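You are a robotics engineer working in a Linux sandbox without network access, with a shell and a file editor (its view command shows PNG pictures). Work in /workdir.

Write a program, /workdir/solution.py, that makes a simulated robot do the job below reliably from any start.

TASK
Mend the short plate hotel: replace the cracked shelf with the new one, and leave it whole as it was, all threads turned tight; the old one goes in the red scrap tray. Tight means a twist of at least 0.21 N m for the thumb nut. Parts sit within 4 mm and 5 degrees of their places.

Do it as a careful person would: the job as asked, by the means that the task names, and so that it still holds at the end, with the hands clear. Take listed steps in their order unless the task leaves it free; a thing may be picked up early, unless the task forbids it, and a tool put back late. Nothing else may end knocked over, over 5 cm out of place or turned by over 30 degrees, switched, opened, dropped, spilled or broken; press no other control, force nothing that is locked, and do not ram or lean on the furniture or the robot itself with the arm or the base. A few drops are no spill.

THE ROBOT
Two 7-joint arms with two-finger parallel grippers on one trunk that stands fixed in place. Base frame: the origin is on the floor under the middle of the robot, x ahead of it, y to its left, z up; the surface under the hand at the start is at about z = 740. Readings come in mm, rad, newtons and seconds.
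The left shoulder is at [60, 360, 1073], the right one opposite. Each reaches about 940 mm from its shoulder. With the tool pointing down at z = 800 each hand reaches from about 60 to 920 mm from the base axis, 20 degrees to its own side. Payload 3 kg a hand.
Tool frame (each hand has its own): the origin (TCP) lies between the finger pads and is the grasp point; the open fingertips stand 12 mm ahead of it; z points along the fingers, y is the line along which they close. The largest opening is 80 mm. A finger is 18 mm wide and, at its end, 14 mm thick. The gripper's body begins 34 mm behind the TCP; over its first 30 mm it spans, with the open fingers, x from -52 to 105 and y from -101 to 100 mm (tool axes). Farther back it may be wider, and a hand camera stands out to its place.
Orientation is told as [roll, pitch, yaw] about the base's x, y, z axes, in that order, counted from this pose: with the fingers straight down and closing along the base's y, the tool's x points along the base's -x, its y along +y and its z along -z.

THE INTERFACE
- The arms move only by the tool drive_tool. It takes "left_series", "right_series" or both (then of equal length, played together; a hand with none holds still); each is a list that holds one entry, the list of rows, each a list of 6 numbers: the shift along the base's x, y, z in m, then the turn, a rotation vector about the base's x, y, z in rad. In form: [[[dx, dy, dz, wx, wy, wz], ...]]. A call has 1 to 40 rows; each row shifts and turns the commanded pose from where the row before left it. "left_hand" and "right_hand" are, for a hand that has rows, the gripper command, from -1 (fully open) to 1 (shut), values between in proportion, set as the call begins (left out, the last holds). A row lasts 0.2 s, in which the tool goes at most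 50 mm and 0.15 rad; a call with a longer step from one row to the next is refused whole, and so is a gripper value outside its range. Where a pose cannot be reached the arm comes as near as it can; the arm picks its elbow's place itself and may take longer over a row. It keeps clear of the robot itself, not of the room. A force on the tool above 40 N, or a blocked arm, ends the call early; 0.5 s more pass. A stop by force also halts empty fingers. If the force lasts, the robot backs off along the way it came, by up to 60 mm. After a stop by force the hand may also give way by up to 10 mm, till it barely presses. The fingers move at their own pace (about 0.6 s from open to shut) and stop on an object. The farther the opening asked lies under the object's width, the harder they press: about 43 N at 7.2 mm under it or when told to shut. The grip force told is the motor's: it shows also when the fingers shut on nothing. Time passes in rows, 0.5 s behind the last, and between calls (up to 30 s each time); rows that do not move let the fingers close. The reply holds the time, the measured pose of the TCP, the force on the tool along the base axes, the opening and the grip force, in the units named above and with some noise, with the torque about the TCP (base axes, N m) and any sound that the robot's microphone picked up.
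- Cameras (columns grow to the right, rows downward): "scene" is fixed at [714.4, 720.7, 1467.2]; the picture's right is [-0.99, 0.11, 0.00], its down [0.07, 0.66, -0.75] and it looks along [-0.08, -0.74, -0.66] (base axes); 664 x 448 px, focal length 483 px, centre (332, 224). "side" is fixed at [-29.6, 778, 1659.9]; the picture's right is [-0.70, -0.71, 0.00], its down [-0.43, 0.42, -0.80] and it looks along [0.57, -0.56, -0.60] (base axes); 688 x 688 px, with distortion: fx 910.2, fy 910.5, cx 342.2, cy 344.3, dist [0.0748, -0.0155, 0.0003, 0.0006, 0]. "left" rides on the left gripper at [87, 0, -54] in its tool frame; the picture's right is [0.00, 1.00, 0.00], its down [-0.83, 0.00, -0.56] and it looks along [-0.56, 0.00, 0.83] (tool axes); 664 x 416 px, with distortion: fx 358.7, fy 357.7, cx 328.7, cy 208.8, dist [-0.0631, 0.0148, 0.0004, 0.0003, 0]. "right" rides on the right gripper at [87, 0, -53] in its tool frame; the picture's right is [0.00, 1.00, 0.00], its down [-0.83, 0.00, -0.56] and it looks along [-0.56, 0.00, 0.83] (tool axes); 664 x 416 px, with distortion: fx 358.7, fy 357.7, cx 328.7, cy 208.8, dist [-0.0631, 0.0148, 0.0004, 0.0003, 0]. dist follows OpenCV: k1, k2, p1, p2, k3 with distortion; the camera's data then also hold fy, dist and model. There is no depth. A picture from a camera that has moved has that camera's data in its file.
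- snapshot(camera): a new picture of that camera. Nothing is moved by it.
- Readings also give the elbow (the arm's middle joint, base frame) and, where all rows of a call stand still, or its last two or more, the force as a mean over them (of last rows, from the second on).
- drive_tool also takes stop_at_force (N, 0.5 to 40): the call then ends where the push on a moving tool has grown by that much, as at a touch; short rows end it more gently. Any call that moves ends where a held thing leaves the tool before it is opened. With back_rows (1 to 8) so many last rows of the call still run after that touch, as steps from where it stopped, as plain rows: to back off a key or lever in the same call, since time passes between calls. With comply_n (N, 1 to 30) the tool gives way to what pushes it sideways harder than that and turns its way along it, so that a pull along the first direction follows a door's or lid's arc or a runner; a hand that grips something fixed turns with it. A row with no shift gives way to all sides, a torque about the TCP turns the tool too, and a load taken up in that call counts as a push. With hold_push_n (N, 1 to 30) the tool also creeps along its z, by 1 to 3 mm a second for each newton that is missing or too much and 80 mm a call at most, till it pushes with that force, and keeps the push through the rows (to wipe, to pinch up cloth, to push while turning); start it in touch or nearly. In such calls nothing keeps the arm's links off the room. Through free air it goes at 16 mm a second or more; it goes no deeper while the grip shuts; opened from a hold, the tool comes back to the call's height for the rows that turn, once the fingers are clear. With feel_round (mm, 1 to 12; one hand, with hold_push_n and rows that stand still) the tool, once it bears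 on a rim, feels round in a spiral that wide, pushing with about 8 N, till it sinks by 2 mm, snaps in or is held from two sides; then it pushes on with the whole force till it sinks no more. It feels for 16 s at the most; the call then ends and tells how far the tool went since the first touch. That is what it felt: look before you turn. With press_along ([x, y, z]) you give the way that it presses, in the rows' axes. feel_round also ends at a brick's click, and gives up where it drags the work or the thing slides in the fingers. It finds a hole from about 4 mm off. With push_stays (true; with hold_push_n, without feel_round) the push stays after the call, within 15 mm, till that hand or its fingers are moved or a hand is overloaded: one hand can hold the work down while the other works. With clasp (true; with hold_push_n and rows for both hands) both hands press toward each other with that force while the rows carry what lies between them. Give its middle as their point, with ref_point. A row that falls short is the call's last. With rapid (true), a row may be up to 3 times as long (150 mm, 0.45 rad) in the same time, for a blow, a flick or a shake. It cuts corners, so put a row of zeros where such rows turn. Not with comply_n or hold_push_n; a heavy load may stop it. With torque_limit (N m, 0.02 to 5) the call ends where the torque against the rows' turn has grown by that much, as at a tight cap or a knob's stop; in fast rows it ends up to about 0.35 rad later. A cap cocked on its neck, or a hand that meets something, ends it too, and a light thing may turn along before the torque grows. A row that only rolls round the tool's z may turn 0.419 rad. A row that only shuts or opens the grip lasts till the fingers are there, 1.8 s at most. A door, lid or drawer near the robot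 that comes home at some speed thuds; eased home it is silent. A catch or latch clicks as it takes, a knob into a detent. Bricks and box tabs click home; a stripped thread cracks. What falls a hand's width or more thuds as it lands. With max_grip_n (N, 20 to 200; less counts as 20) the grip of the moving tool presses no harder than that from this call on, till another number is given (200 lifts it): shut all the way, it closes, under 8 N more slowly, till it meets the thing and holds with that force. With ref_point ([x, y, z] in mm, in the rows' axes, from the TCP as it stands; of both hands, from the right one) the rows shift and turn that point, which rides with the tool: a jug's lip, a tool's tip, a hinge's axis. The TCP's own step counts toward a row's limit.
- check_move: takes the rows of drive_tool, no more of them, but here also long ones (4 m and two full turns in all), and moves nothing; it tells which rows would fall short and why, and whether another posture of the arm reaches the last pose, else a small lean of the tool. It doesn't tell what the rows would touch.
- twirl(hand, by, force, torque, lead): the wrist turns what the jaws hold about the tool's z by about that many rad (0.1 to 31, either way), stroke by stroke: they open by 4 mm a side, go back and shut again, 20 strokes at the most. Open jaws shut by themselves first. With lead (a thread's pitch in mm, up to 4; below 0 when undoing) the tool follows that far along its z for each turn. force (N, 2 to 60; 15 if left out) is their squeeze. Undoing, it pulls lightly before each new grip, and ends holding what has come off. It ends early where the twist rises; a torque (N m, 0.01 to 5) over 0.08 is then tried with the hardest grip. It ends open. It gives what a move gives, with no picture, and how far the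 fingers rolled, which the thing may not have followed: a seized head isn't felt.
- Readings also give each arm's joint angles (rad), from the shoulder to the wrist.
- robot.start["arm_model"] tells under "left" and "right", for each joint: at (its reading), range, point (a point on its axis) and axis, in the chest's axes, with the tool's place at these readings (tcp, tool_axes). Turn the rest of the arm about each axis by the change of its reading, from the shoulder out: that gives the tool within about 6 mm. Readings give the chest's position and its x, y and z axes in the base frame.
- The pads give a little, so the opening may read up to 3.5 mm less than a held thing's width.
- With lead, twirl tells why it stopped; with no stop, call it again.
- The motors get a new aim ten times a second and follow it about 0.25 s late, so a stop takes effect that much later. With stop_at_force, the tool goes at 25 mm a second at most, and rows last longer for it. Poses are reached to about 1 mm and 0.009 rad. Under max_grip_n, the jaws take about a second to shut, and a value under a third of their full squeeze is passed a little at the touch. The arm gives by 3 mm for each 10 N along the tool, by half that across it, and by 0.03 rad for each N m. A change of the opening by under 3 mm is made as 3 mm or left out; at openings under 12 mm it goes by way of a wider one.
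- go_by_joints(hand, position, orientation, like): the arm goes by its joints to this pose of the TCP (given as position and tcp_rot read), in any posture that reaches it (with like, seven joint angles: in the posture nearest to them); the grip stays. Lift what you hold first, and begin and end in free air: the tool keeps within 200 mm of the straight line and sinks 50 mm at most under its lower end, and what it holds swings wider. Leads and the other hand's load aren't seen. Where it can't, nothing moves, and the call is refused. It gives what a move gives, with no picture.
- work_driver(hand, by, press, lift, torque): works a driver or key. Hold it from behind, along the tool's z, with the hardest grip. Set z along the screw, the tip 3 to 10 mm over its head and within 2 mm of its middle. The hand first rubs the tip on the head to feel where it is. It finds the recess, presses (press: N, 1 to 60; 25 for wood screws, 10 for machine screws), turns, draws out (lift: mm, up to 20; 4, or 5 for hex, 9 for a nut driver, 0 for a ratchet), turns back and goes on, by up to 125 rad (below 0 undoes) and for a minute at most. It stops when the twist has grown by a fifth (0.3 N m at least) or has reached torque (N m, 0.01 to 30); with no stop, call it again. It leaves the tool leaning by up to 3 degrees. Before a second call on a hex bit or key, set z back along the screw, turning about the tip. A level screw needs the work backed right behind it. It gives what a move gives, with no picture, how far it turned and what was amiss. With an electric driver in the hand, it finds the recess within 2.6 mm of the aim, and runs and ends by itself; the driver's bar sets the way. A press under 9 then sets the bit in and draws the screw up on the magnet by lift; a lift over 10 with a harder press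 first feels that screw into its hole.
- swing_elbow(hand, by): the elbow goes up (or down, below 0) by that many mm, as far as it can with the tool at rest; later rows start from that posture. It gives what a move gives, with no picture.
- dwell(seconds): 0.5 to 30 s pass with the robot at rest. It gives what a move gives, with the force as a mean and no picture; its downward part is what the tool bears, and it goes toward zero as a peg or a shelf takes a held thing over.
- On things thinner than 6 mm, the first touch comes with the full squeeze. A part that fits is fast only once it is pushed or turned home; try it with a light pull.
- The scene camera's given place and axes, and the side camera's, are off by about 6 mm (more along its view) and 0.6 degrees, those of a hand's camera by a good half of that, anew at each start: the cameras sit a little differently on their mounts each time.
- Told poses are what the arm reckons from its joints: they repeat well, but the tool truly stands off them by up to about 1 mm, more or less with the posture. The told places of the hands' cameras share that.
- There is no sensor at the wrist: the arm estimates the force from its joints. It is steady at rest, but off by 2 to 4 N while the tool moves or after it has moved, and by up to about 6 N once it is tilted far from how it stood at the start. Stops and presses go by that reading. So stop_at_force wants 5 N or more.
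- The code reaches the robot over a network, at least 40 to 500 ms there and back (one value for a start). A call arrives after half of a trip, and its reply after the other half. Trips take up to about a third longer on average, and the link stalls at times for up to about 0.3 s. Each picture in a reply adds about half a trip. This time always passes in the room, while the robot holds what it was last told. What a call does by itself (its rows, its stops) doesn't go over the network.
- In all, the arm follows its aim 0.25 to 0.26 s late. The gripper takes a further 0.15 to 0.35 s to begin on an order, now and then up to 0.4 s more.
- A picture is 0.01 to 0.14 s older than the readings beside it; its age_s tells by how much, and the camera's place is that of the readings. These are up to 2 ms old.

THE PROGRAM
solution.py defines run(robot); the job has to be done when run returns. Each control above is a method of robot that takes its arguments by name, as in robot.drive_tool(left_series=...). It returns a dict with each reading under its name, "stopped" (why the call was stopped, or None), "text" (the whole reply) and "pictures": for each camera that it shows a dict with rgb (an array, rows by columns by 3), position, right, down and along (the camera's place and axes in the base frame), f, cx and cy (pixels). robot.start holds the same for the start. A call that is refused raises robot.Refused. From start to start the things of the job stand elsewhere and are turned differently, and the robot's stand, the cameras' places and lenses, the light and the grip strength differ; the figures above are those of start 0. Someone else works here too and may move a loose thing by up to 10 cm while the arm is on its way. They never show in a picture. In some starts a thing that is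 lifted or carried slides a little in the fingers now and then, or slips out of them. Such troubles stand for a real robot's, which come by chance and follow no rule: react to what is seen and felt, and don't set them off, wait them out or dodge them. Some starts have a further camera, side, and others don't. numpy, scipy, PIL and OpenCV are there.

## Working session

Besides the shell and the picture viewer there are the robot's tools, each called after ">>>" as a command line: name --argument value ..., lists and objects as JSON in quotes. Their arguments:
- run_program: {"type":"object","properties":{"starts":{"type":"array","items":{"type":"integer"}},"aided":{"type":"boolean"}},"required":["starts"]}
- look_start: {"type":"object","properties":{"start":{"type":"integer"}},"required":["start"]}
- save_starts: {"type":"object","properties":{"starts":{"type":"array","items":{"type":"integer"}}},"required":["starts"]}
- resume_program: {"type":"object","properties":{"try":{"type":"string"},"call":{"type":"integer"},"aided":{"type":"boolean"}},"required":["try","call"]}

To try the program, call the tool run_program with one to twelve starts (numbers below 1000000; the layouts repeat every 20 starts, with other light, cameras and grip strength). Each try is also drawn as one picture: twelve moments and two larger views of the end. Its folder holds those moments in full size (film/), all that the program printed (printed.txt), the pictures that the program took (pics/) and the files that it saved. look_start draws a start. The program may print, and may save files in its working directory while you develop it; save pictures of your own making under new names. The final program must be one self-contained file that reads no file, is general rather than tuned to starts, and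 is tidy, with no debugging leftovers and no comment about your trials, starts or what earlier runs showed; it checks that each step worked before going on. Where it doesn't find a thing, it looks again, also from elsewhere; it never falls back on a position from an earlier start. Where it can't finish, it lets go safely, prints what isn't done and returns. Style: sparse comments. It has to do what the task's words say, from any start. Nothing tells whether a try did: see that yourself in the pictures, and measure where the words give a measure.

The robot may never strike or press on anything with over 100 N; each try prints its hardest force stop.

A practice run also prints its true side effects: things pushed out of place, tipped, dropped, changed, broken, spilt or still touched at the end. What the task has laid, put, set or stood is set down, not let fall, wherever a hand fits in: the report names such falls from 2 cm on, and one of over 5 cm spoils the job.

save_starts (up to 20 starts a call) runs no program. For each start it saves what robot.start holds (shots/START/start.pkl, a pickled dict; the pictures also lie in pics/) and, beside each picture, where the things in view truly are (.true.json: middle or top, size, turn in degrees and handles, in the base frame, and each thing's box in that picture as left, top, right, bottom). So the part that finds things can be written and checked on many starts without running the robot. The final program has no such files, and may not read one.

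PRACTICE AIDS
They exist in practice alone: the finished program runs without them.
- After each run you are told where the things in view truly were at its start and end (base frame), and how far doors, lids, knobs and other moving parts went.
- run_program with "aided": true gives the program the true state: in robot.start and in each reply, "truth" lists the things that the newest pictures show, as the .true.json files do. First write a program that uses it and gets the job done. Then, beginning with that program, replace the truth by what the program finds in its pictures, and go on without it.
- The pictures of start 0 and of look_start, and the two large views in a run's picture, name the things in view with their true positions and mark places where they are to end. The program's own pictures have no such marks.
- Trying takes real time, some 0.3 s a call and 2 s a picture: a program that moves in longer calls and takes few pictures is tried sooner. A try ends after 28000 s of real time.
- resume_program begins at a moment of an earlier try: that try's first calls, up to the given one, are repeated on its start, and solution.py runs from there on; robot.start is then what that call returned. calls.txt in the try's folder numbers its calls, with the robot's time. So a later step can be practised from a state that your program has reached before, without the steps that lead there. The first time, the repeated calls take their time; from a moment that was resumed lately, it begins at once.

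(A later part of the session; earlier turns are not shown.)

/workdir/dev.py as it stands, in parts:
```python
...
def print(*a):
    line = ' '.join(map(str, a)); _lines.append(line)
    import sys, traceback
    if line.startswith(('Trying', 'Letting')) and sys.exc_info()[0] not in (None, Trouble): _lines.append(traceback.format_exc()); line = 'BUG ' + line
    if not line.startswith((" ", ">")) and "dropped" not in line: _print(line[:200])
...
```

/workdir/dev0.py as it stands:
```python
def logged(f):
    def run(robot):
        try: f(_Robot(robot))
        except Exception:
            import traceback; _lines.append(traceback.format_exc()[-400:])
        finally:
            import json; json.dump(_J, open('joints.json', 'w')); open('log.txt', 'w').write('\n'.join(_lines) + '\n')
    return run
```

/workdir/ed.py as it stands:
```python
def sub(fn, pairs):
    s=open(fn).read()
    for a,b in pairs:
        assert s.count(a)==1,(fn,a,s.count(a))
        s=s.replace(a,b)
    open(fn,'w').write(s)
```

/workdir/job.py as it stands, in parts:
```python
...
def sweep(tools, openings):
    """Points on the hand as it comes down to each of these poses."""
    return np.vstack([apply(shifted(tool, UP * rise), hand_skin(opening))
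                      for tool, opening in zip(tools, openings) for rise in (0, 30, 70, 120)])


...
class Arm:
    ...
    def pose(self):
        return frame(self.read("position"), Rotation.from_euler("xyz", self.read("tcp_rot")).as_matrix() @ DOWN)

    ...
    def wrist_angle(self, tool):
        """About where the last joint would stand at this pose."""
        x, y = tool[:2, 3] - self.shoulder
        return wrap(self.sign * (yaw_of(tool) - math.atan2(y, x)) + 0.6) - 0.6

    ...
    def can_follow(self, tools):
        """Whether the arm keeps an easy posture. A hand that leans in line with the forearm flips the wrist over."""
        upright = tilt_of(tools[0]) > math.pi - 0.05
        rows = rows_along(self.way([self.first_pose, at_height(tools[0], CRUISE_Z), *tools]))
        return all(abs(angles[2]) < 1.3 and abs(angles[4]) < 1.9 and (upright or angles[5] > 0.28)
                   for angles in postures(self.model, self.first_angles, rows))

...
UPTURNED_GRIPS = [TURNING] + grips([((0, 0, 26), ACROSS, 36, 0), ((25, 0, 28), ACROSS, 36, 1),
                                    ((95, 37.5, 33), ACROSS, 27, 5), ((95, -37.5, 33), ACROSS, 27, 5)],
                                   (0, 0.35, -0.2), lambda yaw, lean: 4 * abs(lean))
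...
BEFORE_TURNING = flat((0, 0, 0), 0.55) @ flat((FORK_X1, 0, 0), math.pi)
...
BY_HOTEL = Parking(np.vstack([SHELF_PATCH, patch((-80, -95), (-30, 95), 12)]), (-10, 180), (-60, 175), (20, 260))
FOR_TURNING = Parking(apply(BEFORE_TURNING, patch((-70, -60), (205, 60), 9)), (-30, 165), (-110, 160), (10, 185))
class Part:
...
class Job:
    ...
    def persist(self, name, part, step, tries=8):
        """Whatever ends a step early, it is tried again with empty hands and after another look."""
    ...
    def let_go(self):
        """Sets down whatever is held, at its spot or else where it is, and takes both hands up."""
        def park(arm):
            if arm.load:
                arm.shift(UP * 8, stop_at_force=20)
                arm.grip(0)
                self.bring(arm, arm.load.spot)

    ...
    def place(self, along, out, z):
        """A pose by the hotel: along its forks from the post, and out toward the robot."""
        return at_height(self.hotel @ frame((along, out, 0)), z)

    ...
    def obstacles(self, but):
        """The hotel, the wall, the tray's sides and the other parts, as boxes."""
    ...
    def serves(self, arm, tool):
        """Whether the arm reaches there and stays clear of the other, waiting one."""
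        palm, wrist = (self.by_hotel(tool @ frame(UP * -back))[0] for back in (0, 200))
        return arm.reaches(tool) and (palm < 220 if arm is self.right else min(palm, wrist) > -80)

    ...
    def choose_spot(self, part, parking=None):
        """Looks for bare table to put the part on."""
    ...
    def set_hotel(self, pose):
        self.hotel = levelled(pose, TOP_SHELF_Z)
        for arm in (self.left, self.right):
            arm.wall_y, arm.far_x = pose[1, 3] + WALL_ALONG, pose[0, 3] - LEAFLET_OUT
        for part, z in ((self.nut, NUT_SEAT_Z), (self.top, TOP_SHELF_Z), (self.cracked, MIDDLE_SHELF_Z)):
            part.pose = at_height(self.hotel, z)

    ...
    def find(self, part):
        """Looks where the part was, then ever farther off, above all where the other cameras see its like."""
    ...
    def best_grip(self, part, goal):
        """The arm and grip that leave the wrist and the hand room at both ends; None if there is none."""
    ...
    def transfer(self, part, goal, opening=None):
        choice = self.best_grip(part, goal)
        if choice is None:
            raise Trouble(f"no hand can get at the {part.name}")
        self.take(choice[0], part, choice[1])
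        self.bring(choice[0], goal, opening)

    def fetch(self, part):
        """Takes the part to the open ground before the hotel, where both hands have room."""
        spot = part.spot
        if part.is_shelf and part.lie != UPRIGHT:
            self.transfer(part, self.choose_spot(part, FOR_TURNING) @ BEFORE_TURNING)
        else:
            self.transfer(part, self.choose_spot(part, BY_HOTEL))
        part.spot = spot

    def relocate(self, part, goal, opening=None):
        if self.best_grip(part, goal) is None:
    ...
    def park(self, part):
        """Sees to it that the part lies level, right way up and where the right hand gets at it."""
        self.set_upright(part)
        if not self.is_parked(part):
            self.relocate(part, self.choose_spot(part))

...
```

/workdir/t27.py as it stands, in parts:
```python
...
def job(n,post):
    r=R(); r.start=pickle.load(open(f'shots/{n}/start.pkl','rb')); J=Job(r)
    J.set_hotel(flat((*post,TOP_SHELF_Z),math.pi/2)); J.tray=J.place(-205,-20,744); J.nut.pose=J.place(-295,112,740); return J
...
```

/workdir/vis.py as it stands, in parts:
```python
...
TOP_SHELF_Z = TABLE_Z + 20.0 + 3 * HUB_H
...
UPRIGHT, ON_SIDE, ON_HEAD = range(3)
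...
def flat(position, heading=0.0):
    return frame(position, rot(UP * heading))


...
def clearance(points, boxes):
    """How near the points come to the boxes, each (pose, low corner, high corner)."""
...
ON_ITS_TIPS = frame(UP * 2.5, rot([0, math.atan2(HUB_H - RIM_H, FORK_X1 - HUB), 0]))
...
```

```bash
cd /workdir && cat dev.py ctx.sh summ.sh; cat vis.py job.py dev.py dev0.py exp7.py > solution.py; python3 -c "import solution"
```

```text
# ---- development logging (not part of the final program)
np.set_printoptions(precision=1, suppress=True, linewidth=200)
def _p(pose):
    if pose is None: return 'None'
    return f"{pose[:3,3]} h{math.degrees(heading_of(pose)):.1f} t{math.degrees(tilt_of(pose)):.1f}"
_T = {}; _J = []
_call = Arm.call
def _logged(self, control, **a):
    try:
        return _call(self, control, **a)
    finally:
        r = self.reply
        ex = [l.replace('(right hand)','').replace('the force on the tool','F')[:70] for l in r['text'].split('\n') if not l.startswith(('left', 'right', 'chest', 'head', 'time_s', 'taken', 'strokes', 'stops so far'))]
        if control != 'snapshot':
            _J.append(dict(side=self.side, control=control, a=a, q=self.read('joint angles'), pose=self.pose.tolist(), elbow=self.read('elbow'), t=r['time_s']))
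            print(f"    {self.side[0]} {r['time_s']:.0f} {control[:5]} {self.pose[:3,3]} y{yaw_of(self.pose):.2f} F{self.read('wrist_force')} M{self.read('moment')[2]:.2f} w{self.width} q{self.read('joint angles')[0]:.1f},{self.read('joint angles')[2]:.1f},{self.read('joint angles')[6]:.2f} e{self.read('elbow')[1]:.0f}",
                  ' '.join(f'{k[-5:]}={v if isinstance(v, list) else round(v, 2)}' for k, v in a.items() if 'series' not in k and k != 'hand'), ex or '')
        elif ex: print('    snap', ex)
Arm.call = _logged
def _trace(cls, name, show=None):
    f = getattr(cls, name)
    def g(self, *a, **k):
        if not show: print('>', name, *[getattr(x, 'name', getattr(x, 'side', '')) for x in a])
        r = f(self, *a, **k)
        try:
            if show and show(self, r, *a) is not None: print('  =', name, show(self, r, *a))
        except Exception as e: print('  logger', e)
        return r
    setattr(cls, name, g)
for _n in 'find_hotel find take carry leave relocate unstack remove_nut remove_top scrap fit_shelf start_nut tighten let_go tip_nut swing_shelf turn_over park check_scrap'.split(): _trace(Job, _n)
_pinit = Part.__init__
def _pi(self, *a):
    _pinit(self, *a); m = self.match
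    def match(v, g, *b):
        r = m(v, g, *b)
        if not (len(b) >= 2 and b[1] in (800, 30000)): print('  = match', f"{self.name} {_p(r[0])} share {r[1]:.2f} moved {difference(g, r[0])[:3]}")
        return r
    self.match = match
Part.__init__ = _pi
_trace(Job, 'find_on_post', lambda s, r, p: f'{r} {_p(p.pose)}')
_trace(Job, 'choose_spot', lambda s, r, p, *a: f"{p.name} {(inverse(s.hotel) @ r)[:2,3]} hotel {_p(s.hotel)} mount {s.right.mount[:3,3]}")
_trace(Job, 'find_tray', lambda s, r: _p(s.tray))
_trace(Job, 'candidates', lambda s, r, *a: [f'lie{l} ' + _p(x) for l, x in r])
_trace(Job, 'best_grip', lambda s, r, *a: r and f"{r[0].side} {r[1].tool[:3,3]} yaw {r[1].yaw:.2f} lean {r[1].lean} open {r[1].opening}")
_trace(Job, 'route', lambda s, r, *a: ' '.join(f'{s.by_hotel(x)[0]:.0f},{s.by_hotel(x)[1]:.0f},{x[2,3]-740:.0f},{math.degrees(heading_of(x)):.0f}' for x in r))
_trace(Job, 'held_twist', lambda s, r: f'{r:.2f}')
_trace(Job, 'find_near', lambda s, r, p, h: f'{r} lie {p.lie} {_p(p.pose)}')

class _Robot:
    def __init__(self, robot): self._r = robot
    def __getattr__(self, n): return getattr(self._r, n)
    def snapshot(self, **a):
        r = self._r.snapshot(**a)
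        for t in r.get('truth', []):
            if 'centre' in t and t['name'] != 'leaflet':
                key = (t['name'], tuple(np.round(np.array(t['centre']) / 2)), t['tilt'] // 2)
                if key not in _T: _T[key] = 1; print('      T', t['name'], t['centre'], t['yaw'], t['tilt'])
        return r
_print = print
_lines = []
def print(*a):
    line = ' '.join(map(str, a)); _lines.append(line)
    import sys, traceback
    if line.startswith(('Trying', 'Letting')) and sys.exc_info()[0] not in (None, Trouble): _lines.append(traceback.format_exc()); line = 'BUG ' + line
    if not line.startswith((" ", ">")) and "dropped" not in line: _print(line[:200])
def run(robot):
    try:
        Job(_Robot(robot)).run()
    except Exception:
        import traceback
        _lines.append(traceback.format_exc()); _print('CRASH', traceback.format_exc()[-300:])
    finally:
        import json; json.dump(_J, open('joints.json', 'w'))
        open('log.txt', 'w').write('\n'.join(_lines) + '\n')
_trace(Job, 'measure_load', lambda s, r, arm: f"slid {difference(inverse(arm.load.grip.tool), arm.load.held) * [1,1,1,57.3,57.3,57.3]}")
ctx () 
{ 
    n=$(grep -n "Trying" runs/$1/log.txt | sed -n "$2p" | cut -d: -f1);
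    sed -n "$((n-$3)),$((n+$4))p" runs/$1/log.txt | sed -e "s/'right_hand': //; s/'left_hand': //; s/999999*//g; s/000000*//g" | cut -c1-${5:-170}
}
# usage: sh summ.sh 023
for d in runs/$1_start*; do python3 - $d <<'P'
import json,sys,re
d=sys.argv[1]; J=json.load(open(d+'/joints.json')); L=open(d+'/log.txt').read()
h=re.search(r'hotel \[ *([-\d.]+) +([-\d.]+)',L); wall=float(h[2])-427 if h else 0
R=[j for j in J if j['side']=='right']
print(d[5:],'post',h and (round(float(h[1])),round(float(h[2]))),'elbow gap',round(min(j['elbow'][1] for j in R)-wall),'max|q3|',round(max(abs(j['q'][2]) for j in R),1),'swings',sum(j['control']=='swing_elbow' for j in J),'joints',sum(j['control']=='go_by_joints' for j in J),'leant',L.count('leant'),'twist',re.findall(r'held_twist ([-\d.]+)',L))
P
done
```

>>> run_program --starts '[3,1,7]' --aided true

```text
start 3: the program ran to its end; ended at 0 s after 0 calls; force stops 0; side effects: none; picture: runs/042_start3/film.png
truly, at the start (base frame, mm): shelf middle [575.0, -121.0, 777.0], turned -90.0 degrees; shelf middle [575.0, -121.0, 812.0], turned -90.0 degrees; new shelf middle [530.0, 154.0, 757.0], turned 100.0 degrees; shelf middle [575.0, -121.0, 882.0], turned -90.0 degrees; thumb nut middle [575.0, -205.0, 910.0], turned -90.0 degrees; cracked shelf middle [575.0, -121.0, 847.0], turned -90.0 degrees; scrap top [595.0, -410.0, 744.0], turned -90.0 degrees; red scrap tray middle [595.0, -410.0, 755.0], turned -90.0 degrees
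truly, at the end (base frame, mm): shelf middle [575.0, -121.0, 777.0], turned -90.0 degrees; shelf middle [575.0, -121.0, 812.0], turned -90.0 degrees; new shelf middle [530.0, 154.0, 757.0], turned 100.0 degrees; shelf middle [575.0, -121.0, 882.0], turned -90.0 degrees; thumb nut middle [575.0, -205.0, 910.0], turned -90.0 degrees; cracked shelf middle [575.0, -121.0, 847.0], turned -90.0 degrees; scrap top [595.0, -410.0, 744.0], turned -90.0 degrees; red scrap tray middle [595.0, -410.0, 755.0], turned -90.0 degrees

start 1: the program ran to its end; ended at 0 s after 0 calls; force stops 0; side effects: none; picture: runs/042_start1/film.png
truly, at the start (base frame, mm): shelf middle [775.0, -21.0, 777.0], turned -90.0 degrees; shelf middle [775.0, -21.0, 812.0], turned -90.0 degrees; new shelf middle [728.0, 273.0, 757.0], turned 5.0 degrees; shelf middle [775.0, -21.0, 882.0], turned -90.0 degrees; thumb nut middle [775.0, -105.0, 910.0], turned -90.0 degrees; cracked shelf middle [775.0, -21.0, 847.0], turned -90.0 degrees; scrap top [795.0, -310.0, 744.0], turned -90.0 degrees
truly, at the end (base frame, mm): shelf middle [775.0, -21.0, 777.0], turned -90.0 degrees; shelf middle [775.0, -21.0, 812.0], turned -90.0 degrees; new shelf middle [728.0, 273.0, 757.0], turned 5.0 degrees; shelf middle [775.0, -21.0, 882.0], turned -90.0 degrees; thumb nut middle [775.0, -105.0, 910.0], turned -90.0 degrees; cracked shelf middle [775.0, -21.0, 847.0], turned -90.0 degrees; scrap top [795.0, -310.0, 744.0], turned -90.0 degrees

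start 7: the program ran to its end; ended at 0 s after 0 calls; force stops 0; side effects: none; picture: runs/042_start7/film.png
truly, at the start (base frame, mm): shelf middle [575.0, -71.0, 777.0], turned -90.0 degrees; shelf middle [575.0, -71.0, 812.0], turned -90.0 degrees; new shelf middle [576.0, 156.0, 757.0], turned 180.0 degrees; shelf middle [575.0, -71.0, 882.0], turned -90.0 degrees; thumb nut middle [575.0, -155.0, 910.0], turned -90.0 degrees; cracked shelf middle [575.0, -71.0, 847.0], turned -90.0 degrees; scrap top [595.0, -360.0, 744.0], turned -90.0 degrees; red scrap tray middle [595.0, -360.0, 755.0], turned -90.0 degrees
truly, at the end (base frame, mm): shelf middle [575.0, -71.0, 777.0], turned -90.0 degrees; shelf middle [575.0, -71.0, 812.0], turned -90.0 degrees; new shelf middle [576.0, 156.0, 757.0], turned 180.0 degrees; shelf middle [575.0, -71.0, 882.0], turned -90.0 degrees; thumb nut middle [575.0, -155.0, 910.0], turned -90.0 degrees; cracked shelf middle [575.0, -71.0, 847.0], turned -90.0 degrees; scrap top [595.0, -360.0, 744.0], turned -90.0 degrees; red scrap tray middle [595.0, -360.0, 755.0], turned -90.0 degrees
```

```bash
cd /workdir && cat runs/042_start3/log.txt
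```

```text
line 1647, in run
    try: f(_Robot(robot))
         ~^^^^^^^^^^^^^^^
  File "solution.py", line 1677, in run
    J = Job(robot)
  File "solution.py", line 927, in __init__
    self.nut, self.top = Part("thumb nut", BY_TRAY, is_shelf=False), Part("top shelf", BY_WALL)
                         ~~~~^^^^^^^^^^^^^^^^^^^^^^^^^^^^^^^^^^^^^^
TypeError: _pi() got an unexpected keyword argument 'is_shelf'
```

```bash
cd /workdir && sed -i 's/def _pi(self, \*a):/def _pi(self, *a, **k):/; s/_pinit(self, \*a); m/_pinit(self, *a, **k); m/' dev.py && cat vis.py job.py dev.py dev0.py exp7.py > solution.py; python3 -c "import solution; solution.Part('a', None, is_shelf=False)"
```

```text
(no output)
```

>>> run_program --starts '[3,1,7]' --aided true

```text
start 3: the program ran to its end; ended at 1019 s after 164 calls; force stops 0; side effects: ht shelf3 on the floor; picture: runs/043_start3/film.png
truly, at the start (base frame, mm): shelf middle [575.0, -121.0, 777.0], turned -90.0 degrees; shelf middle [575.0, -121.0, 812.0], turned -90.0 degrees; new shelf middle [530.0, 154.0, 757.0], turned 100.0 degrees; shelf middle [575.0, -121.0, 882.0], turned -90.0 degrees; thumb nut middle [575.0, -205.0, 910.0], turned -90.0 degrees; cracked shelf middle [575.0, -121.0, 847.0], turned -90.0 degrees; scrap top [595.0, -410.0, 744.0], turned -90.0 degrees; red scrap tray middle [595.0, -410.0, 755.0], turned -90.0 degrees
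truly, at the end (base frame, mm): shelf middle [577.0, -121.0, 777.0], turned -92.0 degrees; shelf middle [575.0, -121.0, 811.0], turned -90.0 degrees; new shelf middle [530.0, 154.0, 757.0], turned 100.0 degrees; thumb nut middle [466.0, -501.0, 749.0], turned 87.0 degrees; cracked shelf middle [575.0, -121.0, 846.0], turned -90.0 degrees; scrap top [595.0, -410.0, 744.0], turned -90.0 degrees; red scrap tray middle [595.0, -410.0, 755.0], turned -90.0 degrees; blue well insert middle [540.0, 320.0, 753.0], turned -90.0 degrees; green well insert middle [615.0, 320.0, 753.0], turned -90.0 degrees; blue well insert middle [615.0, 392.0, 753.0], turned -90.0 degrees; yellow well insert middle [540.0, 465.0, 753.0], turned -90.0 degrees
Trying to off: DROP at [-57.  96.].
Trying to off: the top shelf is not to be seen.
Trying to off: the top shelf is not to be seen.
Trying to off: the top shelf is not to be seen.
Trying to off: the top shelf is not to be seen.

start 1: the program ran to its end; ended at 1267 s after 570 calls; force stops 0; side effects: ht cracked was dropped, not set down; picture: runs/043_start1/film.png
truly, at the start (base frame, mm): shelf middle [775.0, -21.0, 777.0], turned -90.0 degrees; shelf middle [775.0, -21.0, 812.0], turned -90.0 degrees; new shelf middle [728.0, 273.0, 757.0], turned 5.0 degrees; shelf middle [775.0, -21.0, 882.0], turned -90.0 degrees; thumb nut middle [775.0, -105.0, 910.0], turned -90.0 degrees; cracked shelf middle [775.0, -21.0, 847.0], turned -90.0 degrees; scrap top [795.0, -310.0, 744.0], turned -90.0 degrees
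truly, at the end (base frame, mm): shelf middle [774.0, -21.0, 777.0], turned -89.0 degrees; shelf middle [775.0, -21.0, 811.0], turned -90.0 degrees; new shelf middle [728.0, 273.0, 757.0], turned 5.0 degrees; shelf middle [531.0, -301.0, 757.0], turned -89.0 degrees; thumb nut middle [663.0, -399.0, 749.0], turned 88.0 degrees; cracked shelf middle [924.0, -16.0, 749.0], turned -89.0 degrees; scrap top [795.0, -310.0, 744.0], turned -90.0 degrees; blue well insert middle [740.0, 420.0, 753.0], turned -90.0 degrees; green well insert middle [740.0, 492.0, 753.0], turned -90.0 degrees; green well insert middle [815.0, 420.0, 753.0], turned -90.0 degrees; blue well insert middle [815.0, 492.0, 753.0], turned -90.0 degrees; yellow well insert middle [815.0, 565.0, 753.0], turned -90.0 degrees; deep lid middle [925.0, 495.0, 764.0], turned -88.0 degrees
Trying to off: DROP at [-1.  1.].
Trying to on: DROP at [-29.  48.].
Trying to off: DROP at [-43.  71.].
Trying to off: the fingers met something on their way to the top shelf.
Trying to on: the top shelf slipped out of the fingers.
Trying to on: the top shelf slipped out of the fingers.
Trying to on: DROP at [-0.  2.].
Trying to off: DROP at [ 0. 75.].
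Trying to off: the right arm fell short.
Trying to on: DROP at [-1.  0.].
Trying to on: no hand can get at the cracked shelf.
Trying to on: no hand can get at the cracked shelf.
Trying to on: no hand can get at the cracked shelf.
Trying to on: no hand can get at the cracked shelf.

start 7: the program ran to its end; ended at 461 s after 125 calls; force stops 0; side effects: none; picture: runs/043_start7/film.png
truly, at the start (base frame, mm): shelf middle [575.0, -71.0, 777.0], turned -90.0 degrees; shelf middle [575.0, -71.0, 812.0], turned -90.0 degrees; new shelf middle [576.0, 156.0, 757.0], turned 180.0 degrees; shelf middle [575.0, -71.0, 882.0], turned -90.0 degrees; thumb nut middle [575.0, -155.0, 910.0], turned -90.0 degrees; cracked shelf middle [575.0, -71.0, 847.0], turned -90.0 degrees; scrap top [595.0, -360.0, 744.0], turned -90.0 degrees; red scrap tray middle [595.0, -360.0, 755.0], turned -90.0 degrees
truly, at the end (base frame, mm): shelf middle [575.0, -71.0, 776.0], turned -90.0 degrees; shelf middle [575.0, -71.0, 811.0], turned -90.0 degrees; new shelf middle [576.0, 156.0, 757.0], turned 180.0 degrees; shelf middle [396.0, -17.0, 749.0], turned -78.0 degrees; thumb nut middle [467.0, -452.0, 749.0], turned 89.0 degrees; cracked shelf middle [575.0, -71.0, 846.0], turned -90.0 degrees; scrap top [595.0, -360.0, 744.0], turned -90.0 degrees; blue well insert middle [540.0, 370.0, 753.0], turned -90.0 degrees; green well insert middle [540.0, 442.0, 753.0], turned -90.0 degrees; yellow well insert middle [540.0, 515.0, 753.0], turned -90.0 degrees; green well insert middle [615.0, 370.0, 753.0], turned -90.0 degrees; blue well insert middle [615.0, 442.0, 753.0], turned -90.0 degrees; yellow well insert middle [615.0, 515.0, 753.0],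 turned -90.0 degrees; red scrap tray middle [595.0, -360.0, 755.0], turned -90.0 degrees; deep lid middle [725.0, 445.0, 764.0], turned -88.0 degrees
Trying to off: DROP at [-1.  1.].
Trying to on: DROP at [-14.  25.].
Trying to on: no hand can get at the top shelf.
Trying to on: no hand can get at the top shelf.
Trying to on: no hand can get at the top shelf.
Trying to on: no hand can get at the top shelf.
```

```bash
cd /workdir; . ./ctx.sh; ctx 043_start7 2 8 22 200; echo ------; ctx 043_start1 10 5 25 200
```

```text
    r 344 drive [ 455.6 -227.4  825.1] y0.01 F[0.4, 1.0, -1.5] M0.05 w35.8 q0.2,0.2,0.35 e-327  
    r 346 drive [ 457.1 -227.8  964.3] y0.01 F[0.4, 0.4, -1.4] M-0.11 w35.8 q0.2,0.1,0.28 e-349  
      T shelf [457.0, -143.0, 952.0] -90.0 0
  = match top shelf [ 455.3 -227.5  935.5] h90.6 t0.5 share 0.59 moved [-0.1  0.7 -0.4]
  = measure_load slid [ 0.2  1.8 -0.2  0.6  0.3 -0.1]
    r 349 drive [ 551.9 -170.3  964.9] y0.01 F[0.0, 1.5, -1.6] M-0.02 w35.8 q0.2,0.1,0.36 e-325  
    r 351 drive [ 551.9 -170.2  965. ] y0.01 F[-0.2, 1.5, 0.0] M-0.07 w43.7 q0.2,0.1,0.36 e-325 _hand=-0.1 
    r 352 drive [ 551.9 -170.2  964.9] y0.01 F[-0.2, 1.6, 0.1] M-0.06 w43.7 q0.2,0.1,0.36 e-325  
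Trying to on: DROP at [-14.  25.].
> let_go
    r 353 drive [ 551.7 -170.1  974.1] y0.01 F[-0.2, 0.5, -0.9] M-0.07 w43.7 q0.2,0.1,0.36 e-326  
> find top shelf
    r 354 drive [ 574.3 -155.3  994.8] y0.01 F[-0.3, 1.0, 1.8] M0.03 w79.7 q0.2,0.2,0.38 e-322 _hand=-1.0 
      T shelf [396.0, -17.0, 749.0] -78.0 173
  = match top shelf [ 576.1 -154.7  861.6] h91.1 t3.2 share 0.19 moved [ 0.5 -1.2 -3.4]
  = match top shelf [ 571.4 -154.2  867.6] h89.1 t0.8 share 0.17 moved [ 1.1  3.4 -6.4]
  = match top shelf [ 565.5 -158.1  883.6] h90.6 t1.8 share 0.21 moved [-2.7  9.3  0.6]
  = match top shelf [ 564.7 -159.7  887.9] h91.6 t1.7 share 0.10 moved [-4.3 10.2 -4.1]
  = match top shelf [ 569.5 -147.8  902.9] h93.1 t0.6 share 0.13 moved [7.6 5.3 1.9]
  = match top shelf [ 569.3 -147.2  913.7] h90.9 t0.4 share 0.15 moved [8.1 5.5 3.7]
  = find_on_post False [ 550.3 -169.7  934.8] h90.6 t0.4
    r 362 drive [ 459.7  -85.7 1070. ] y0.00 F[-0.4, 2.0, 0.6] M0.05 w79.7 q0.3,0.3,0.56 e-334 _hand=-1.0 
  = candidates []
  = find_near False lie 0 [ 550.3 -169.7  934.8] h90.6 t0.4
  = candidates []
  = candidates ['lie2 [ 416.1 -102.1  744.7] h102.2 t7.1']
    r 406 drive [ 308.6  -20.6 1069.7] y0.00 F[0.3, 0.9, -0.5] M-0.02 w79.7 q0.5,0.4,0.78 e-358 _hand=-1.0 
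  = candidates ['lie2 [ 415.8 -101.5  743.9] h103.0 t7.6']
  = find_near True lie 2 [ 415.8 -101.5  743.9] h103.0 t7.6
> fit_shelf top shelf  
> park top shelf
------
  = match cracked shelf [ 626.2 -104.3  934.6] h89.8 t0.2 share 0.71 moved [ 0.1 -0.2 -0.4]
  = measure_load slid [-0.3 -0.4 -0.8  0.2  0.7  0.2]
    r 1199 drive [ 745.3 -105.   957.1] y-1.57 F[-0.9, 1.1, 0.1] M0.00 w35.8 q0.1,0.2,1.30 e-326  
    r 1200 drive [ 774.5 -105.4  957.2] y-1.57 F[0.1, 1.2, 1.8] M0.10 w43.7 q0.1,0.2,1.34 e-324 _hand=-0.1 
    r 1202 drive [ 774.4 -105.4  957.3] y-1.57 F[0.0, 1.2, 1.8] M0.10 w43.7 q0.1,0.2,1.34 e-324  
Trying to on: DROP at [-1.  0.].
> let_go
    r 1203 drive [ 775.3 -105.   974.5] y-1.57 F[-0.4, 1.3, 1.1] M-0.01 w43.7 q0.1,0.2,1.36 e-325  
> find cracked shelf
    r 1207 drive [ 775.6 -105.3  995.7] y0.00 F[0.8, 0.8, -0.5] M0.06 w79.8 q0.3,0.1,0.36 e-272 _hand=-1.0 
      T shelf [774.0, -21.0, 777.0] -89.0 1
      T cracked shelf [924.0, -16.0, 749.0] -89.0 173
  = match cracked shelf [ 766.6 -103.7  828. ] h91.1 t1.9 share 0.24 moved [ 0.6  8.7 -2. ]
  = match cracked shelf [ 773.8 -105.6  844. ] h90.2 t1.3 share 0.22 moved [-1.3  1.5  5. ]
  = match cracked shelf [ 778.9 -105.5  852.7] h93.7 t1.0 share 0.18 moved [-1.3 -3.6  4.7]
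  = match cracked shelf [ 776.9 -104.1  856.8] h88.7 t1.2 share 0.19 moved [ 0.2 -1.6 -0.2]
  = match cracked shelf [ 768.9 -106.5  875.3] h90.2 t1.8 share 0.20 moved [-2.3  6.4  9.3]
  = match cracked shelf [ 768.7 -106.7  876.1] h90.0 t2.3 share 0.21 moved [-2.4  6.6  1.1]
  = match cracked shelf [ 768.4 -106.8  876.7] h89.8 t2.3 share 0.21 moved [-2.5  6.9 -7.3]
  = match cracked shelf [ 778.4 -103.6  889.9] h88.1 t0.4 share 0.13 moved [ 0.7 -3.1 -3.1]
  = match cracked shelf [766.1 -97.3 909.4] h92.9 t1.1 share 0.18 moved [6.9 9.2 7.4]
  = match cracked shelf [ 783.6 -106.9  911.4] h87.0 t0.5 share 0.19 moved [-2.7 -8.3  0.4]
  = find_on_post False [ 774.9 -105.5  934.4] h90.2 t0.4
    r 1216 drive [ 684.1  -21.  1070.2] y-0.00 F[0.1, 0.2, 0.4] M0.05 w79.8 q0.4,0.1,0.53 e-258 _hand=-1.0 
  = candidates ['lie2 [ 927.1 -102.   742.8] h90.8 t7.2']
  = find_near True lie 2 [ 927.1 -102.   742.8] h90.8 t7.2
> fit_shelf cracked shelf  
> park cracked shelf
    r 1231 drive [ 494.6 -175.  1069.2] y-0.00 F[0.2, 1.1, 0.0] M0.06 w79.8 q0.3,0.1,0.38 e-351 _hand=-1.0 
  = choose_spot cracked shelf [-22.7 160. ] hotel [ 775.3 -104.3  865. ] h90.0 t0.0 mount [-0.9 -0.  -1.4]
Trying to on: no hand can get at the cracked shelf.
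```

View /workdir/runs/043_start7/film.png

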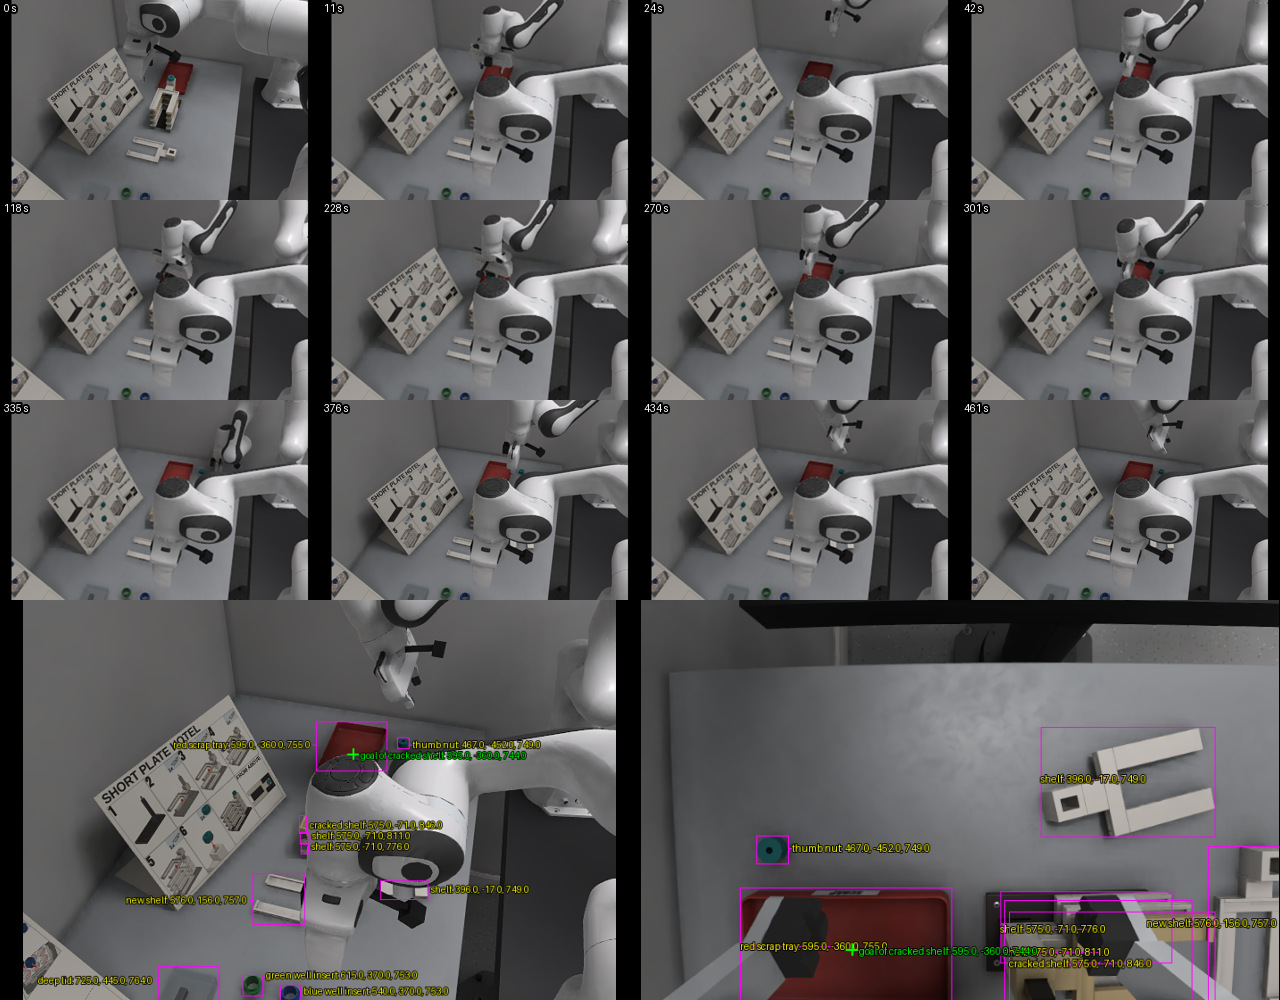

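```bash
cd /workdir && cat t27.py t29.py; grep -n "choose_spot\|best_grip" runs/043_start7/log.txt | tail -3; grep -n "Trying\|slid" runs/043_start1/log.txt | cut -c1-150 | sed -n 1,60p
```

```text
from t23 import *
import pickle
class R: pass
def job(n,post):
    r=R(); r.start=pickle.load(open(f'shots/{n}/start.pkl','rb')); J=Job(r)
    J.set_hotel(flat((*post,TOP_SHELF_Z),math.pi/2)); J.tray=J.place(-205,-20,744); J.nut.pose=J.place(-295,112,740); return J
if __name__=='__main__':
  for n,post in ((3,(575,-205)),(4,(575,-105)),(10,(675,-105)),(1,(775,-105)),(7,(575,-155))):
    J=job(n,post); part=J.top; part.lie=ON_HEAD; goal=J.place(-10,180,740); part.pose=goal@ON_ITS_TIPS; arm=J.right
    ends=[part.pose@TURNING.tool, goal@TURNING.tool]
    pts=sweep(ends,(TURNING.opening,46))
    print(post,'wrist',[round(arm.wrist_angle(e),2) for e in ends],[J.serves(arm,e) for e in ends],'gap',round(clearance(pts,J.obstacles(part)),1),'low',[round(sweep([e],(58,))[:,2].min(),1) for e in ends],arm.can_follow(ends), J.best_grip(part,goal)[1] is TURNING)
from t27 import *
for n,post in ((3,(575,-205)),(4,(575,-105)),(10,(675,-105)),(1,(775,-105)),(7,(575,-155)),(2,(625,-105))):
  for along in (-30,-100):
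    J=job(n,post); part=J.top; part.lie=ON_HEAD; goal=J.place(along,165,740)@BEFORE_TURNING; part.pose=goal@ON_ITS_TIPS; arm=J.right
    ends=[part.pose@TURNING.tool, goal@TURNING.tool]
    pts=sweep(ends,(TURNING.opening,46))
    ok=J.best_grip(part,goal)[1] is TURNING
    res=[]
    for h in (-0.3,0.3,0.9,2,3,-2):
        part.pose=J.place(-10,190,740)@flat((84,0,0),h)@frame((-84,0,0))@ON_ITS_TIPS; c=J.best_grip(part,goal); res.append(c and c[0].side[0]+('T' if c[1] is TURNING else ''))
    print(post,along,[bool(J.serves(arm,e)) for e in ends],'gap',round(clearance(pts,J.obstacles(part)),1),arm.can_follow(ends),ok,res)
194:  = choose_spot top shelf [-33.6 160. ] hotel [ 574.8 -155.3  865. ] h90.6 t0.0 mount [ 1.9 -0.5 -5.1]
204:  = choose_spot top shelf [-33.6 160. ] hotel [ 574.8 -155.3  865. ] h90.6 t0.0 mount [ 1.9 -0.5 -5.1]
214:  = choose_spot top shelf [-33.6 160. ] hotel [ 574.8 -155.3  865. ] h90.6 t0.0 mount [ 1.9 -0.5 -5.1]
52:  = measure_load slid [ 0.2 -0.3  1.3 -1.3  0.3 -0. ]
57:  = measure_load slid [ 0.2  0.7  1.5 -0.5  0.1  0. ]
82:Trying to off: DROP at [-1.  1.].
117:  = measure_load slid [ 0.3  1.3  0.6  0.1  0.4 -0.5]
122:  = measure_load slid [ 0.   1.3  0.6 -0.   0.3 -0.3]
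149:  = measure_load slid [ 0.   0.6 -0.4 -0.5  0.1 -0.3]
153:Trying to on: DROP at [-29.  48.].
237:  = measure_load slid [-0.3  1.  -0.5 -0.7  0.4  0.1]
242:  = measure_load slid [ 0.1  0.8 -0.  -0.5  0.4 -0. ]
264:  = measure_load slid [ 0.2  0.6  0.4 -0.3  0.1 -0.1]
268:  = measure_load slid [ 0.1  1.3  0.8  0.2 -0.   0.1]
275:  = measure_load slid [ 0.2  1.   0.6  0.1 -0.   0. ]
303:Trying to off: DROP at [-43.  71.].
364:Trying to off: the fingers met something on their way to the top shelf.
436:  = measure_load slid [ 0.4  0.3  1.  -0.   0.5 -0.3]
440:  = measure_load slid [ 0.1 -0.1  0.5 -0.1  0.2 -0.1]
461:Trying to on: the top shelf slipped out of the fingers.
495:  = measure_load slid [-0.2  0.1  0.  -0.5  0.6 -0. ]
498:Trying to on: the top shelf slipped out of the fingers.
528:  = measure_load slid [ 0.2  0.9  0.8 -0.4  0.3 -0.3]
532:Trying to on: DROP at [-0.  2.].
660:  = measure_load slid [ 0.6  0.4  0.4 -0.3  0.3 -0.6]
664:  = measure_load slid [ 0.3 -0.2  0.2 -0.4  0.  -0.3]
685:  = measure_load slid [ 0.3  1.9 -0.  -0.1  0.3 -0.5]
689:  = measure_load slid [ 0.3  1.5  0.3  0.3 -0.  -0.1]
692:  = measure_load slid [ 0.2  1.4 -0.1  0.4 -0.2  0.1]
723:  = measure_load slid [-0.2  0.6  0.1 -0.4  1.5 -0.2]
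727:  = measure_load slid [-0.5 -0.1 -0.2 -0.4  1.4 -0.1]
752:Trying to off: DROP at [ 0. 75.].
777:Trying to off: the right arm fell short.
815:  = measure_load slid [ 0.7  0.  -1.   0.1  0.  -0.1]
820:  = measure_load slid [ 1.   0.3 -0.9 -0.  -0.1  0. ]
849:  = measure_load slid [-0.3 -0.4 -0.8  0.2  0.7  0.2]
853:Trying to on: DROP at [-1.  0.].
878:Trying to on: no hand can get at the cracked shelf.
888:Trying to on: no hand can get at the cracked shelf.
898:Trying to on: no hand can get at the cracked shelf.
908:Trying to on: no hand can get at the cracked shelf.
```

```bash
cd /workdir && cat t23.py | head -20; python3 t29.py; grep -n "^ *[0-9]* .*" runs/043_start7/calls.txt | sed -n '100,112p' | cut -c1-150
```

```text
import time,json
from PIL import Image
exec(open('vis.py').read()+open('job.py').read())
np.set_printoptions(precision=1,suppress=True,linewidth=200)
def load(p):
    j=json.load(open(p+'.json')); j['rgb']=np.array(Image.open(p+'.png').convert('RGB')); return View(j)
def show(hotel,pose):
    r=inverse(hotel)@pose
    return f"{r[:2,3]} z{pose[2,3]:.0f} ypr {Rotation.from_matrix(r[:3,:3]).as_euler('ZYX',degrees=True)}"
def draw(view,pose):
    im=np.ascontiguousarray(view.rgb[...,::-1])
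    for p in visible_edges(view,shelf_shape,pose)[1]: cv2.circle(im,tuple(np.rint(p).astype(int)),1,(0,255,0),-1)
    return im
if __name__=='__main__':
    hotel=flat((675,-105,TOP_SHELF_Z),math.pi/2)
    part=Part('s',shelf_shape,SHELF_BULK,None,(0,0),(0,0),(1,1))
    for n in ('064','066','081'):
        v=load(f'runs/039_start70/pics/{n}_right')
        for z in (820,):
            t=time.time(); r=find_shelves(v,hotel[:3,3]+(0,84,0),z); print(n,'find_shelves',[show(hotel,p) for p in r],round(time.time()-t,1))
(575, -205) -30 [True, True] gap 122.9 True True ['l', 'rT', 'l', 'r', 'rT', 'rT']
(575, -205) -100 [True, True] gap 122.9 True True ['l', 'rT', 'l', 'l', 'rT', 'rT']
(575, -105) -30 [True, True] gap 122.9 True True [None, 'rT', 'r', 'r', 'rT', 'rT']
(575, -105) -100 [True, True] gap 122.9 True True [None, 'rT', 'r', 'r', 'rT', 'rT']
(675, -105) -30 [True, True] gap 122.9 True True ['r', 'rT', 'r', 'r', 'rT', 'rT']
(675, -105) -100 [True, True] gap 122.9 True True ['r', 'rT', 'l', 'r', 'rT', 'rT']
(775, -105) -30 [True, True] gap 122.9 True True ['r', 'rT', 'r', 'r', 'rT', 'rT']
(775, -105) -100 [True, True] gap 122.9 True True ['r', 'rT', 'r', 'r', 'rT', 'rT']
(575, -155) -30 [True, True] gap 122.9 True True ['l', 'rT', 'r', 'r', 'rT', 'rT']
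(575, -155) -100 [True, True] gap 122.9 True True ['l', 'rT', 'l', 'r', 'rT', 'rT']
(625, -105) -30 [True, True] gap 122.9 True True ['r', 'rT', 'r', 'r', 'rT', 'rT']
(625, -105) -100 [True, True] gap 122.9 True True ['l', 'rT', 'r', 'r', 'rT', 'rT']
100:100 348.6 s drive_tool
101:101 350.9 s drive_tool
102:102 352.2 s drive_tool
103:103 353.3 s drive_tool
104:104 354.4 s drive_tool
105:105 354.6 s snapshot
106:106 361.5 s drive_tool
107:107 361.7 s snapshot
108:108 376.3 s snapshot
109:109 376.6 s snapshot
110:110 405.9 s drive_tool
111:111 406.1 s snapshot
112:112 421.8 s drive_tool
```

```bash
cd /workdir && grep -l "pickle\|arm_model" exp*.py; sed -n 1,30p exp6.py; cat > t30.py <<'E'
from t27 import *
J=job(7,(574.8,-155.3)); part=J.top; part.lie=ON_HEAD; J.new.pose=flat((576+84,156,740),math.pi)@flat((0,0,0),0)
part.pose=flat((415.8,-101.5,740),math.radians(103))@ON_ITS_TIPS
goal=J.place(-33,160,740)@BEFORE_TURNING
for grip in UPTURNED_GRIPS[:14:1]:
    for arm in (J.right,J.left):
        ends=[part.pose@grip.tool,goal@grip.tool]
        print(arm.side,grip.tool[:3,3],round(grip.yaw,1),grip.lean,grip.opening,[round(arm.wrist_angle(e),2) for e in ends],[bool(J.serves(arm,e)) for e in ends],round(clearance(sweep(ends,(grip.opening,46)),J.obstacles(part)),1),arm.can_follow(ends))
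E
python3 t30.py
```

```text
exp5.py

@logged
def run(robot):
    J = Job(robot); arm = J.right
    J.persist('hotel', None, J.find_hotel)
    def yaw():
        r = robot._r.snapshot(camera='right')
        return [t['yaw'] for t in r['truth'] if t['name'] == 'thumb nut']
    tool = J.over_stud(NUT_SEAT_Z - 1)
    arm.travel(shifted(tool, UP * 45), opening=58); arm.move(tool, stop_at_force=10); arm.settle(tool)
    arm.grip(0); out = [f'start {yaw()} {arm.read("moment")[2]:.2f}']
    for step, n in ((-0.2, 6), (0.1, 18)):
        for i in range(n):
            arm.move(arm.pose @ flat((0, 0, 0), step), may_stop=True); arm.drive([STILL] * 2)
            out.append(f'{math.degrees(yaw_of(arm.pose)):.0f}/{yaw()[0]:.0f}/{arm.read("moment")[2]:.2f}')
        print('hand/nut/M', *out); out = []
        arm.grip(48); print('open', arm.read("moment")[2], yaw()); arm.grip(0)
    arm.grip(48); arm.twirl(-5, force=25); arm.grip(48); print('undone', yaw())
    for i in range(3):
        s, r = arm.twirl(8, force=20, torque=0.3); print('twirl', s, r, yaw())
        if s: break
    for i in range(5): print('held', round(J.held_twist(), 2), yaw())
    arm.rise()
right [ 0.  0. 20.] 3.1 0.85 58.0 [1.98, -1.21] [True, True] 2.5 True
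left [ 0.  0. 20.] 3.1 0.85 58.0 [-0.43, -3.18] [True, True] 2.5 False
right [ 0.  0. 26.] 3.1 0 58 [1.98, -1.21] [True, True] 4.2 False
left [ 0.  0. 26.] 3.1 0 58 [-0.43, -3.18] [True, True] 4.2 False
right [ 0.  0. 26.] 3.1 0 46 [1.98, -1.21] [True, True] 4.2 False
left [ 0.  0. 26.] 3.1 0 46 [-0.43, -3.18] [True, True] 4.2 False
right [ 0.  0. 26.] 3.1 0.35 58 [1.98, -1.21] [True, True] 2.7 False
left [ 0.  0. 26.] 3.1 0.35 58 [-0.43, -3.18] [True, True] 2.7 False
right [ 0.  0. 26.] 3.1 0.35 46 [1.98, -1.21] [True, True] 2.7 False
left [ 0.  0. 26.] 3.1 0.35 46 [-0.43, -3.18] [True, True] 2.7 False
right [ 0.  0. 26.] 3.1 -0.2 58 [1.98, -1.21] [True, True] 6.0 False
left [ 0.  0. 26.] 3.1 -0.2 58 [-0.43, -3.18] [True, True] 6.0 False
right [ 0.  0. 26.] 3.1 -0.2 46 [1.98, -1.21] [True, True] 6.0 False
left [ 0.  0. 26.] 3.1 -0.2 46 [-0.43, -3.18] [True, True] 6.0 False
right [ 0.  0. 26.] 0.0 0 58 [-1.16, 1.93] [True, True] 4.2 False
left [ 0.  0. 26.] 0.0 0 58 [-3.57, -0.03] [True, True] 4.2 False
right [ 0.  0. 26.] 0.0 0 46 [-1.16, 1.93] [True, True] 4.2 False
left [ 0.  0. 26.] 0.0 0 46 [-3.57, -0.03] [True, True] 4.2 False
right [ 0.  0. 26.] 0.0 0.35 58 [-1.16, 1.93] [True, True] 7.5 False
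left [ 0.  0. 26.] 0.0 0.35 58 [-3.57, -0.03] [True, True] 7.5 False
right [ 0.  0. 26.] 0.0 0.35 46 [-1.16, 1.93] [True, True] 7.5 False
left [ 0.  0. 26.] 0.0 0.35 46 [-3.57, -0.03] [True, True] 7.5 False
right [ 0.  0. 26.] 0.0 -0.2 58 [-1.16, 1.93] [True, True] 2.5 False
left [ 0.  0. 26.] 0.0 -0.2 58 [-3.57, -0.03] [True, True] 2.5 False
right [ 0.  0. 26.] 0.0 -0.2 46 [-1.16, 1.93] [True, True] 2.5 False
left [ 0.  0. 26.] 0.0 -0.2 46 [-3.57, -0.03] [True, True] 2.5 False
right [25.  0. 28.] 3.1 0 58 [2.03, -1.27] [True, True] 9.8 False
left [25.  0. 28.] 3.1 0 58 [-0.45, -3.17] [True, True] 9.8 False
```

```bash
cd /workdir && sed -n 1,14p exp5.py; python3 - <<'E'
from ed import sub
import inspect, ed; print(inspect.getsource(ed))
E
```

```text
@logged
def run(robot):
    import pickle
    L = Arm(robot, "left"); out = []
    for pos, yaw, lean in (((700, 420, 1130), -0.1, 0), ((700, 420, 1130), 1.47, 0), ((700, 420, 1130), -1.67, 0)):
        L.glide(hand_pose(pos, yaw, lean), opening=40)
        out.append((L.pose, robot.snapshot(camera='scene')['pictures']['scene']))
    pickle.dump(out, open('hand.pkl', 'wb'))
def sub(fn, pairs):
    s=open(fn).read()
    for a,b in pairs:
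        assert s.count(a)==1,(fn,a,s.count(a))
        s=s.replace(a,b)
    open(fn,'w').write(s)
```

```bash
cd /workdir && python3 - <<'E'
from ed import sub
sub('job.py',[("""        if part.is_shelf and part.lie != UPRIGHT:
            self.transfer(part, self.choose_spot(part, FOR_TURNING) @ BEFORE_TURNING)
        else:
            self.transfer(part, self.choose_spot(part, BY_HOTEL))
        part.spot = spot
""","""        if part.is_shelf and part.lie != UPRIGHT:
            goal = self.choose_spot(part, FOR_TURNING) @ BEFORE_TURNING
            self.transfer(part, goal if self.best_grip(part, goal) else goal @ flat((0, 0, 0), -0.4))
        else:
            self.transfer(part, self.choose_spot(part, BY_HOTEL))
        part.spot = spot
""")])
E
cat > exp8.py <<'E'

@logged
def run(robot):
    J = Job(robot)
    J.set_hotel(flat((574.8, -155.3, TOP_SHELF_Z), math.radians(90.6)))
    J.tray = J.place(-205, -20, 744); J.nut.pose = flat((467, -452, 740)); J.new.pose = flat((492, 156, 740), 0)
    J.top.pose = flat((415.8, -101.5, 740), math.radians(103))
    J.find(J.top)
    print(J.persist('park', J.top, lambda: J.park(J.top), 3))
    J.let_go()
E
cat vis.py job.py dev.py dev0.py exp8.py > solution.py; python3 -c "import solution"
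```

```text
(no output)
```

>>> resume_program --try "043_start7" --call 110 --aided true

```text
start 7: the program ran to its end; ended at 687 s after 97 calls; force stops 2, the hardest at 51 N; side effects: none; picture: runs/044_start7/film.png
truly, at the start (base frame, mm): shelf middle [575.0, -71.0, 777.0], turned -90.0 degrees; shelf middle [575.0, -71.0, 812.0], turned -90.0 degrees; new shelf middle [576.0, 156.0, 757.0], turned 180.0 degrees; shelf middle [575.0, -71.0, 882.0], turned -90.0 degrees; thumb nut middle [575.0, -155.0, 910.0], turned -90.0 degrees; cracked shelf middle [575.0, -71.0, 847.0], turned -90.0 degrees; scrap top [595.0, -360.0, 744.0], turned -90.0 degrees; red scrap tray middle [595.0, -360.0, 755.0], turned -90.0 degrees
truly, at the end (base frame, mm): shelf middle [575.0, -71.0, 776.0], turned -90.0 degrees; shelf middle [575.0, -71.0, 811.0], turned -90.0 degrees; new shelf middle [576.0, 156.0, 757.0], turned 180.0 degrees; shelf middle [420.0, -187.0, 842.0], turned -90.0 degrees; thumb nut middle [467.0, -452.0, 749.0], turned 89.0 degrees; cracked shelf middle [575.0, -71.0, 846.0], turned -90.0 degrees; scrap top [595.0, -360.0, 744.0], turned -90.0 degrees; red scrap tray middle [595.0, -360.0, 755.0], turned -90.0 degrees; blue well insert middle [540.0, 370.0, 753.0], turned -90.0 degrees; green well insert middle [615.0, 370.0, 753.0], turned -90.0 degrees; green well insert middle [540.0, 442.0, 753.0], turned -90.0 degrees; blue well insert middle [615.0, 442.0, 753.0], turned -90.0 degrees; yellow well insert middle [540.0, 515.0, 753.0], turned -90.0 degrees; yellow well insert middle [615.0, 515.0, 753.0], turned -90.0 degrees; deep lid middle [725.0, 445.0, 764.0], turned -88.0 degrees
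Trying to park: the right arm was stopped.
Letting go: the right arm was stopped.
Trying to park: the top shelf is not to be seen.
Trying to park: the top shelf is not to be seen.
False
```

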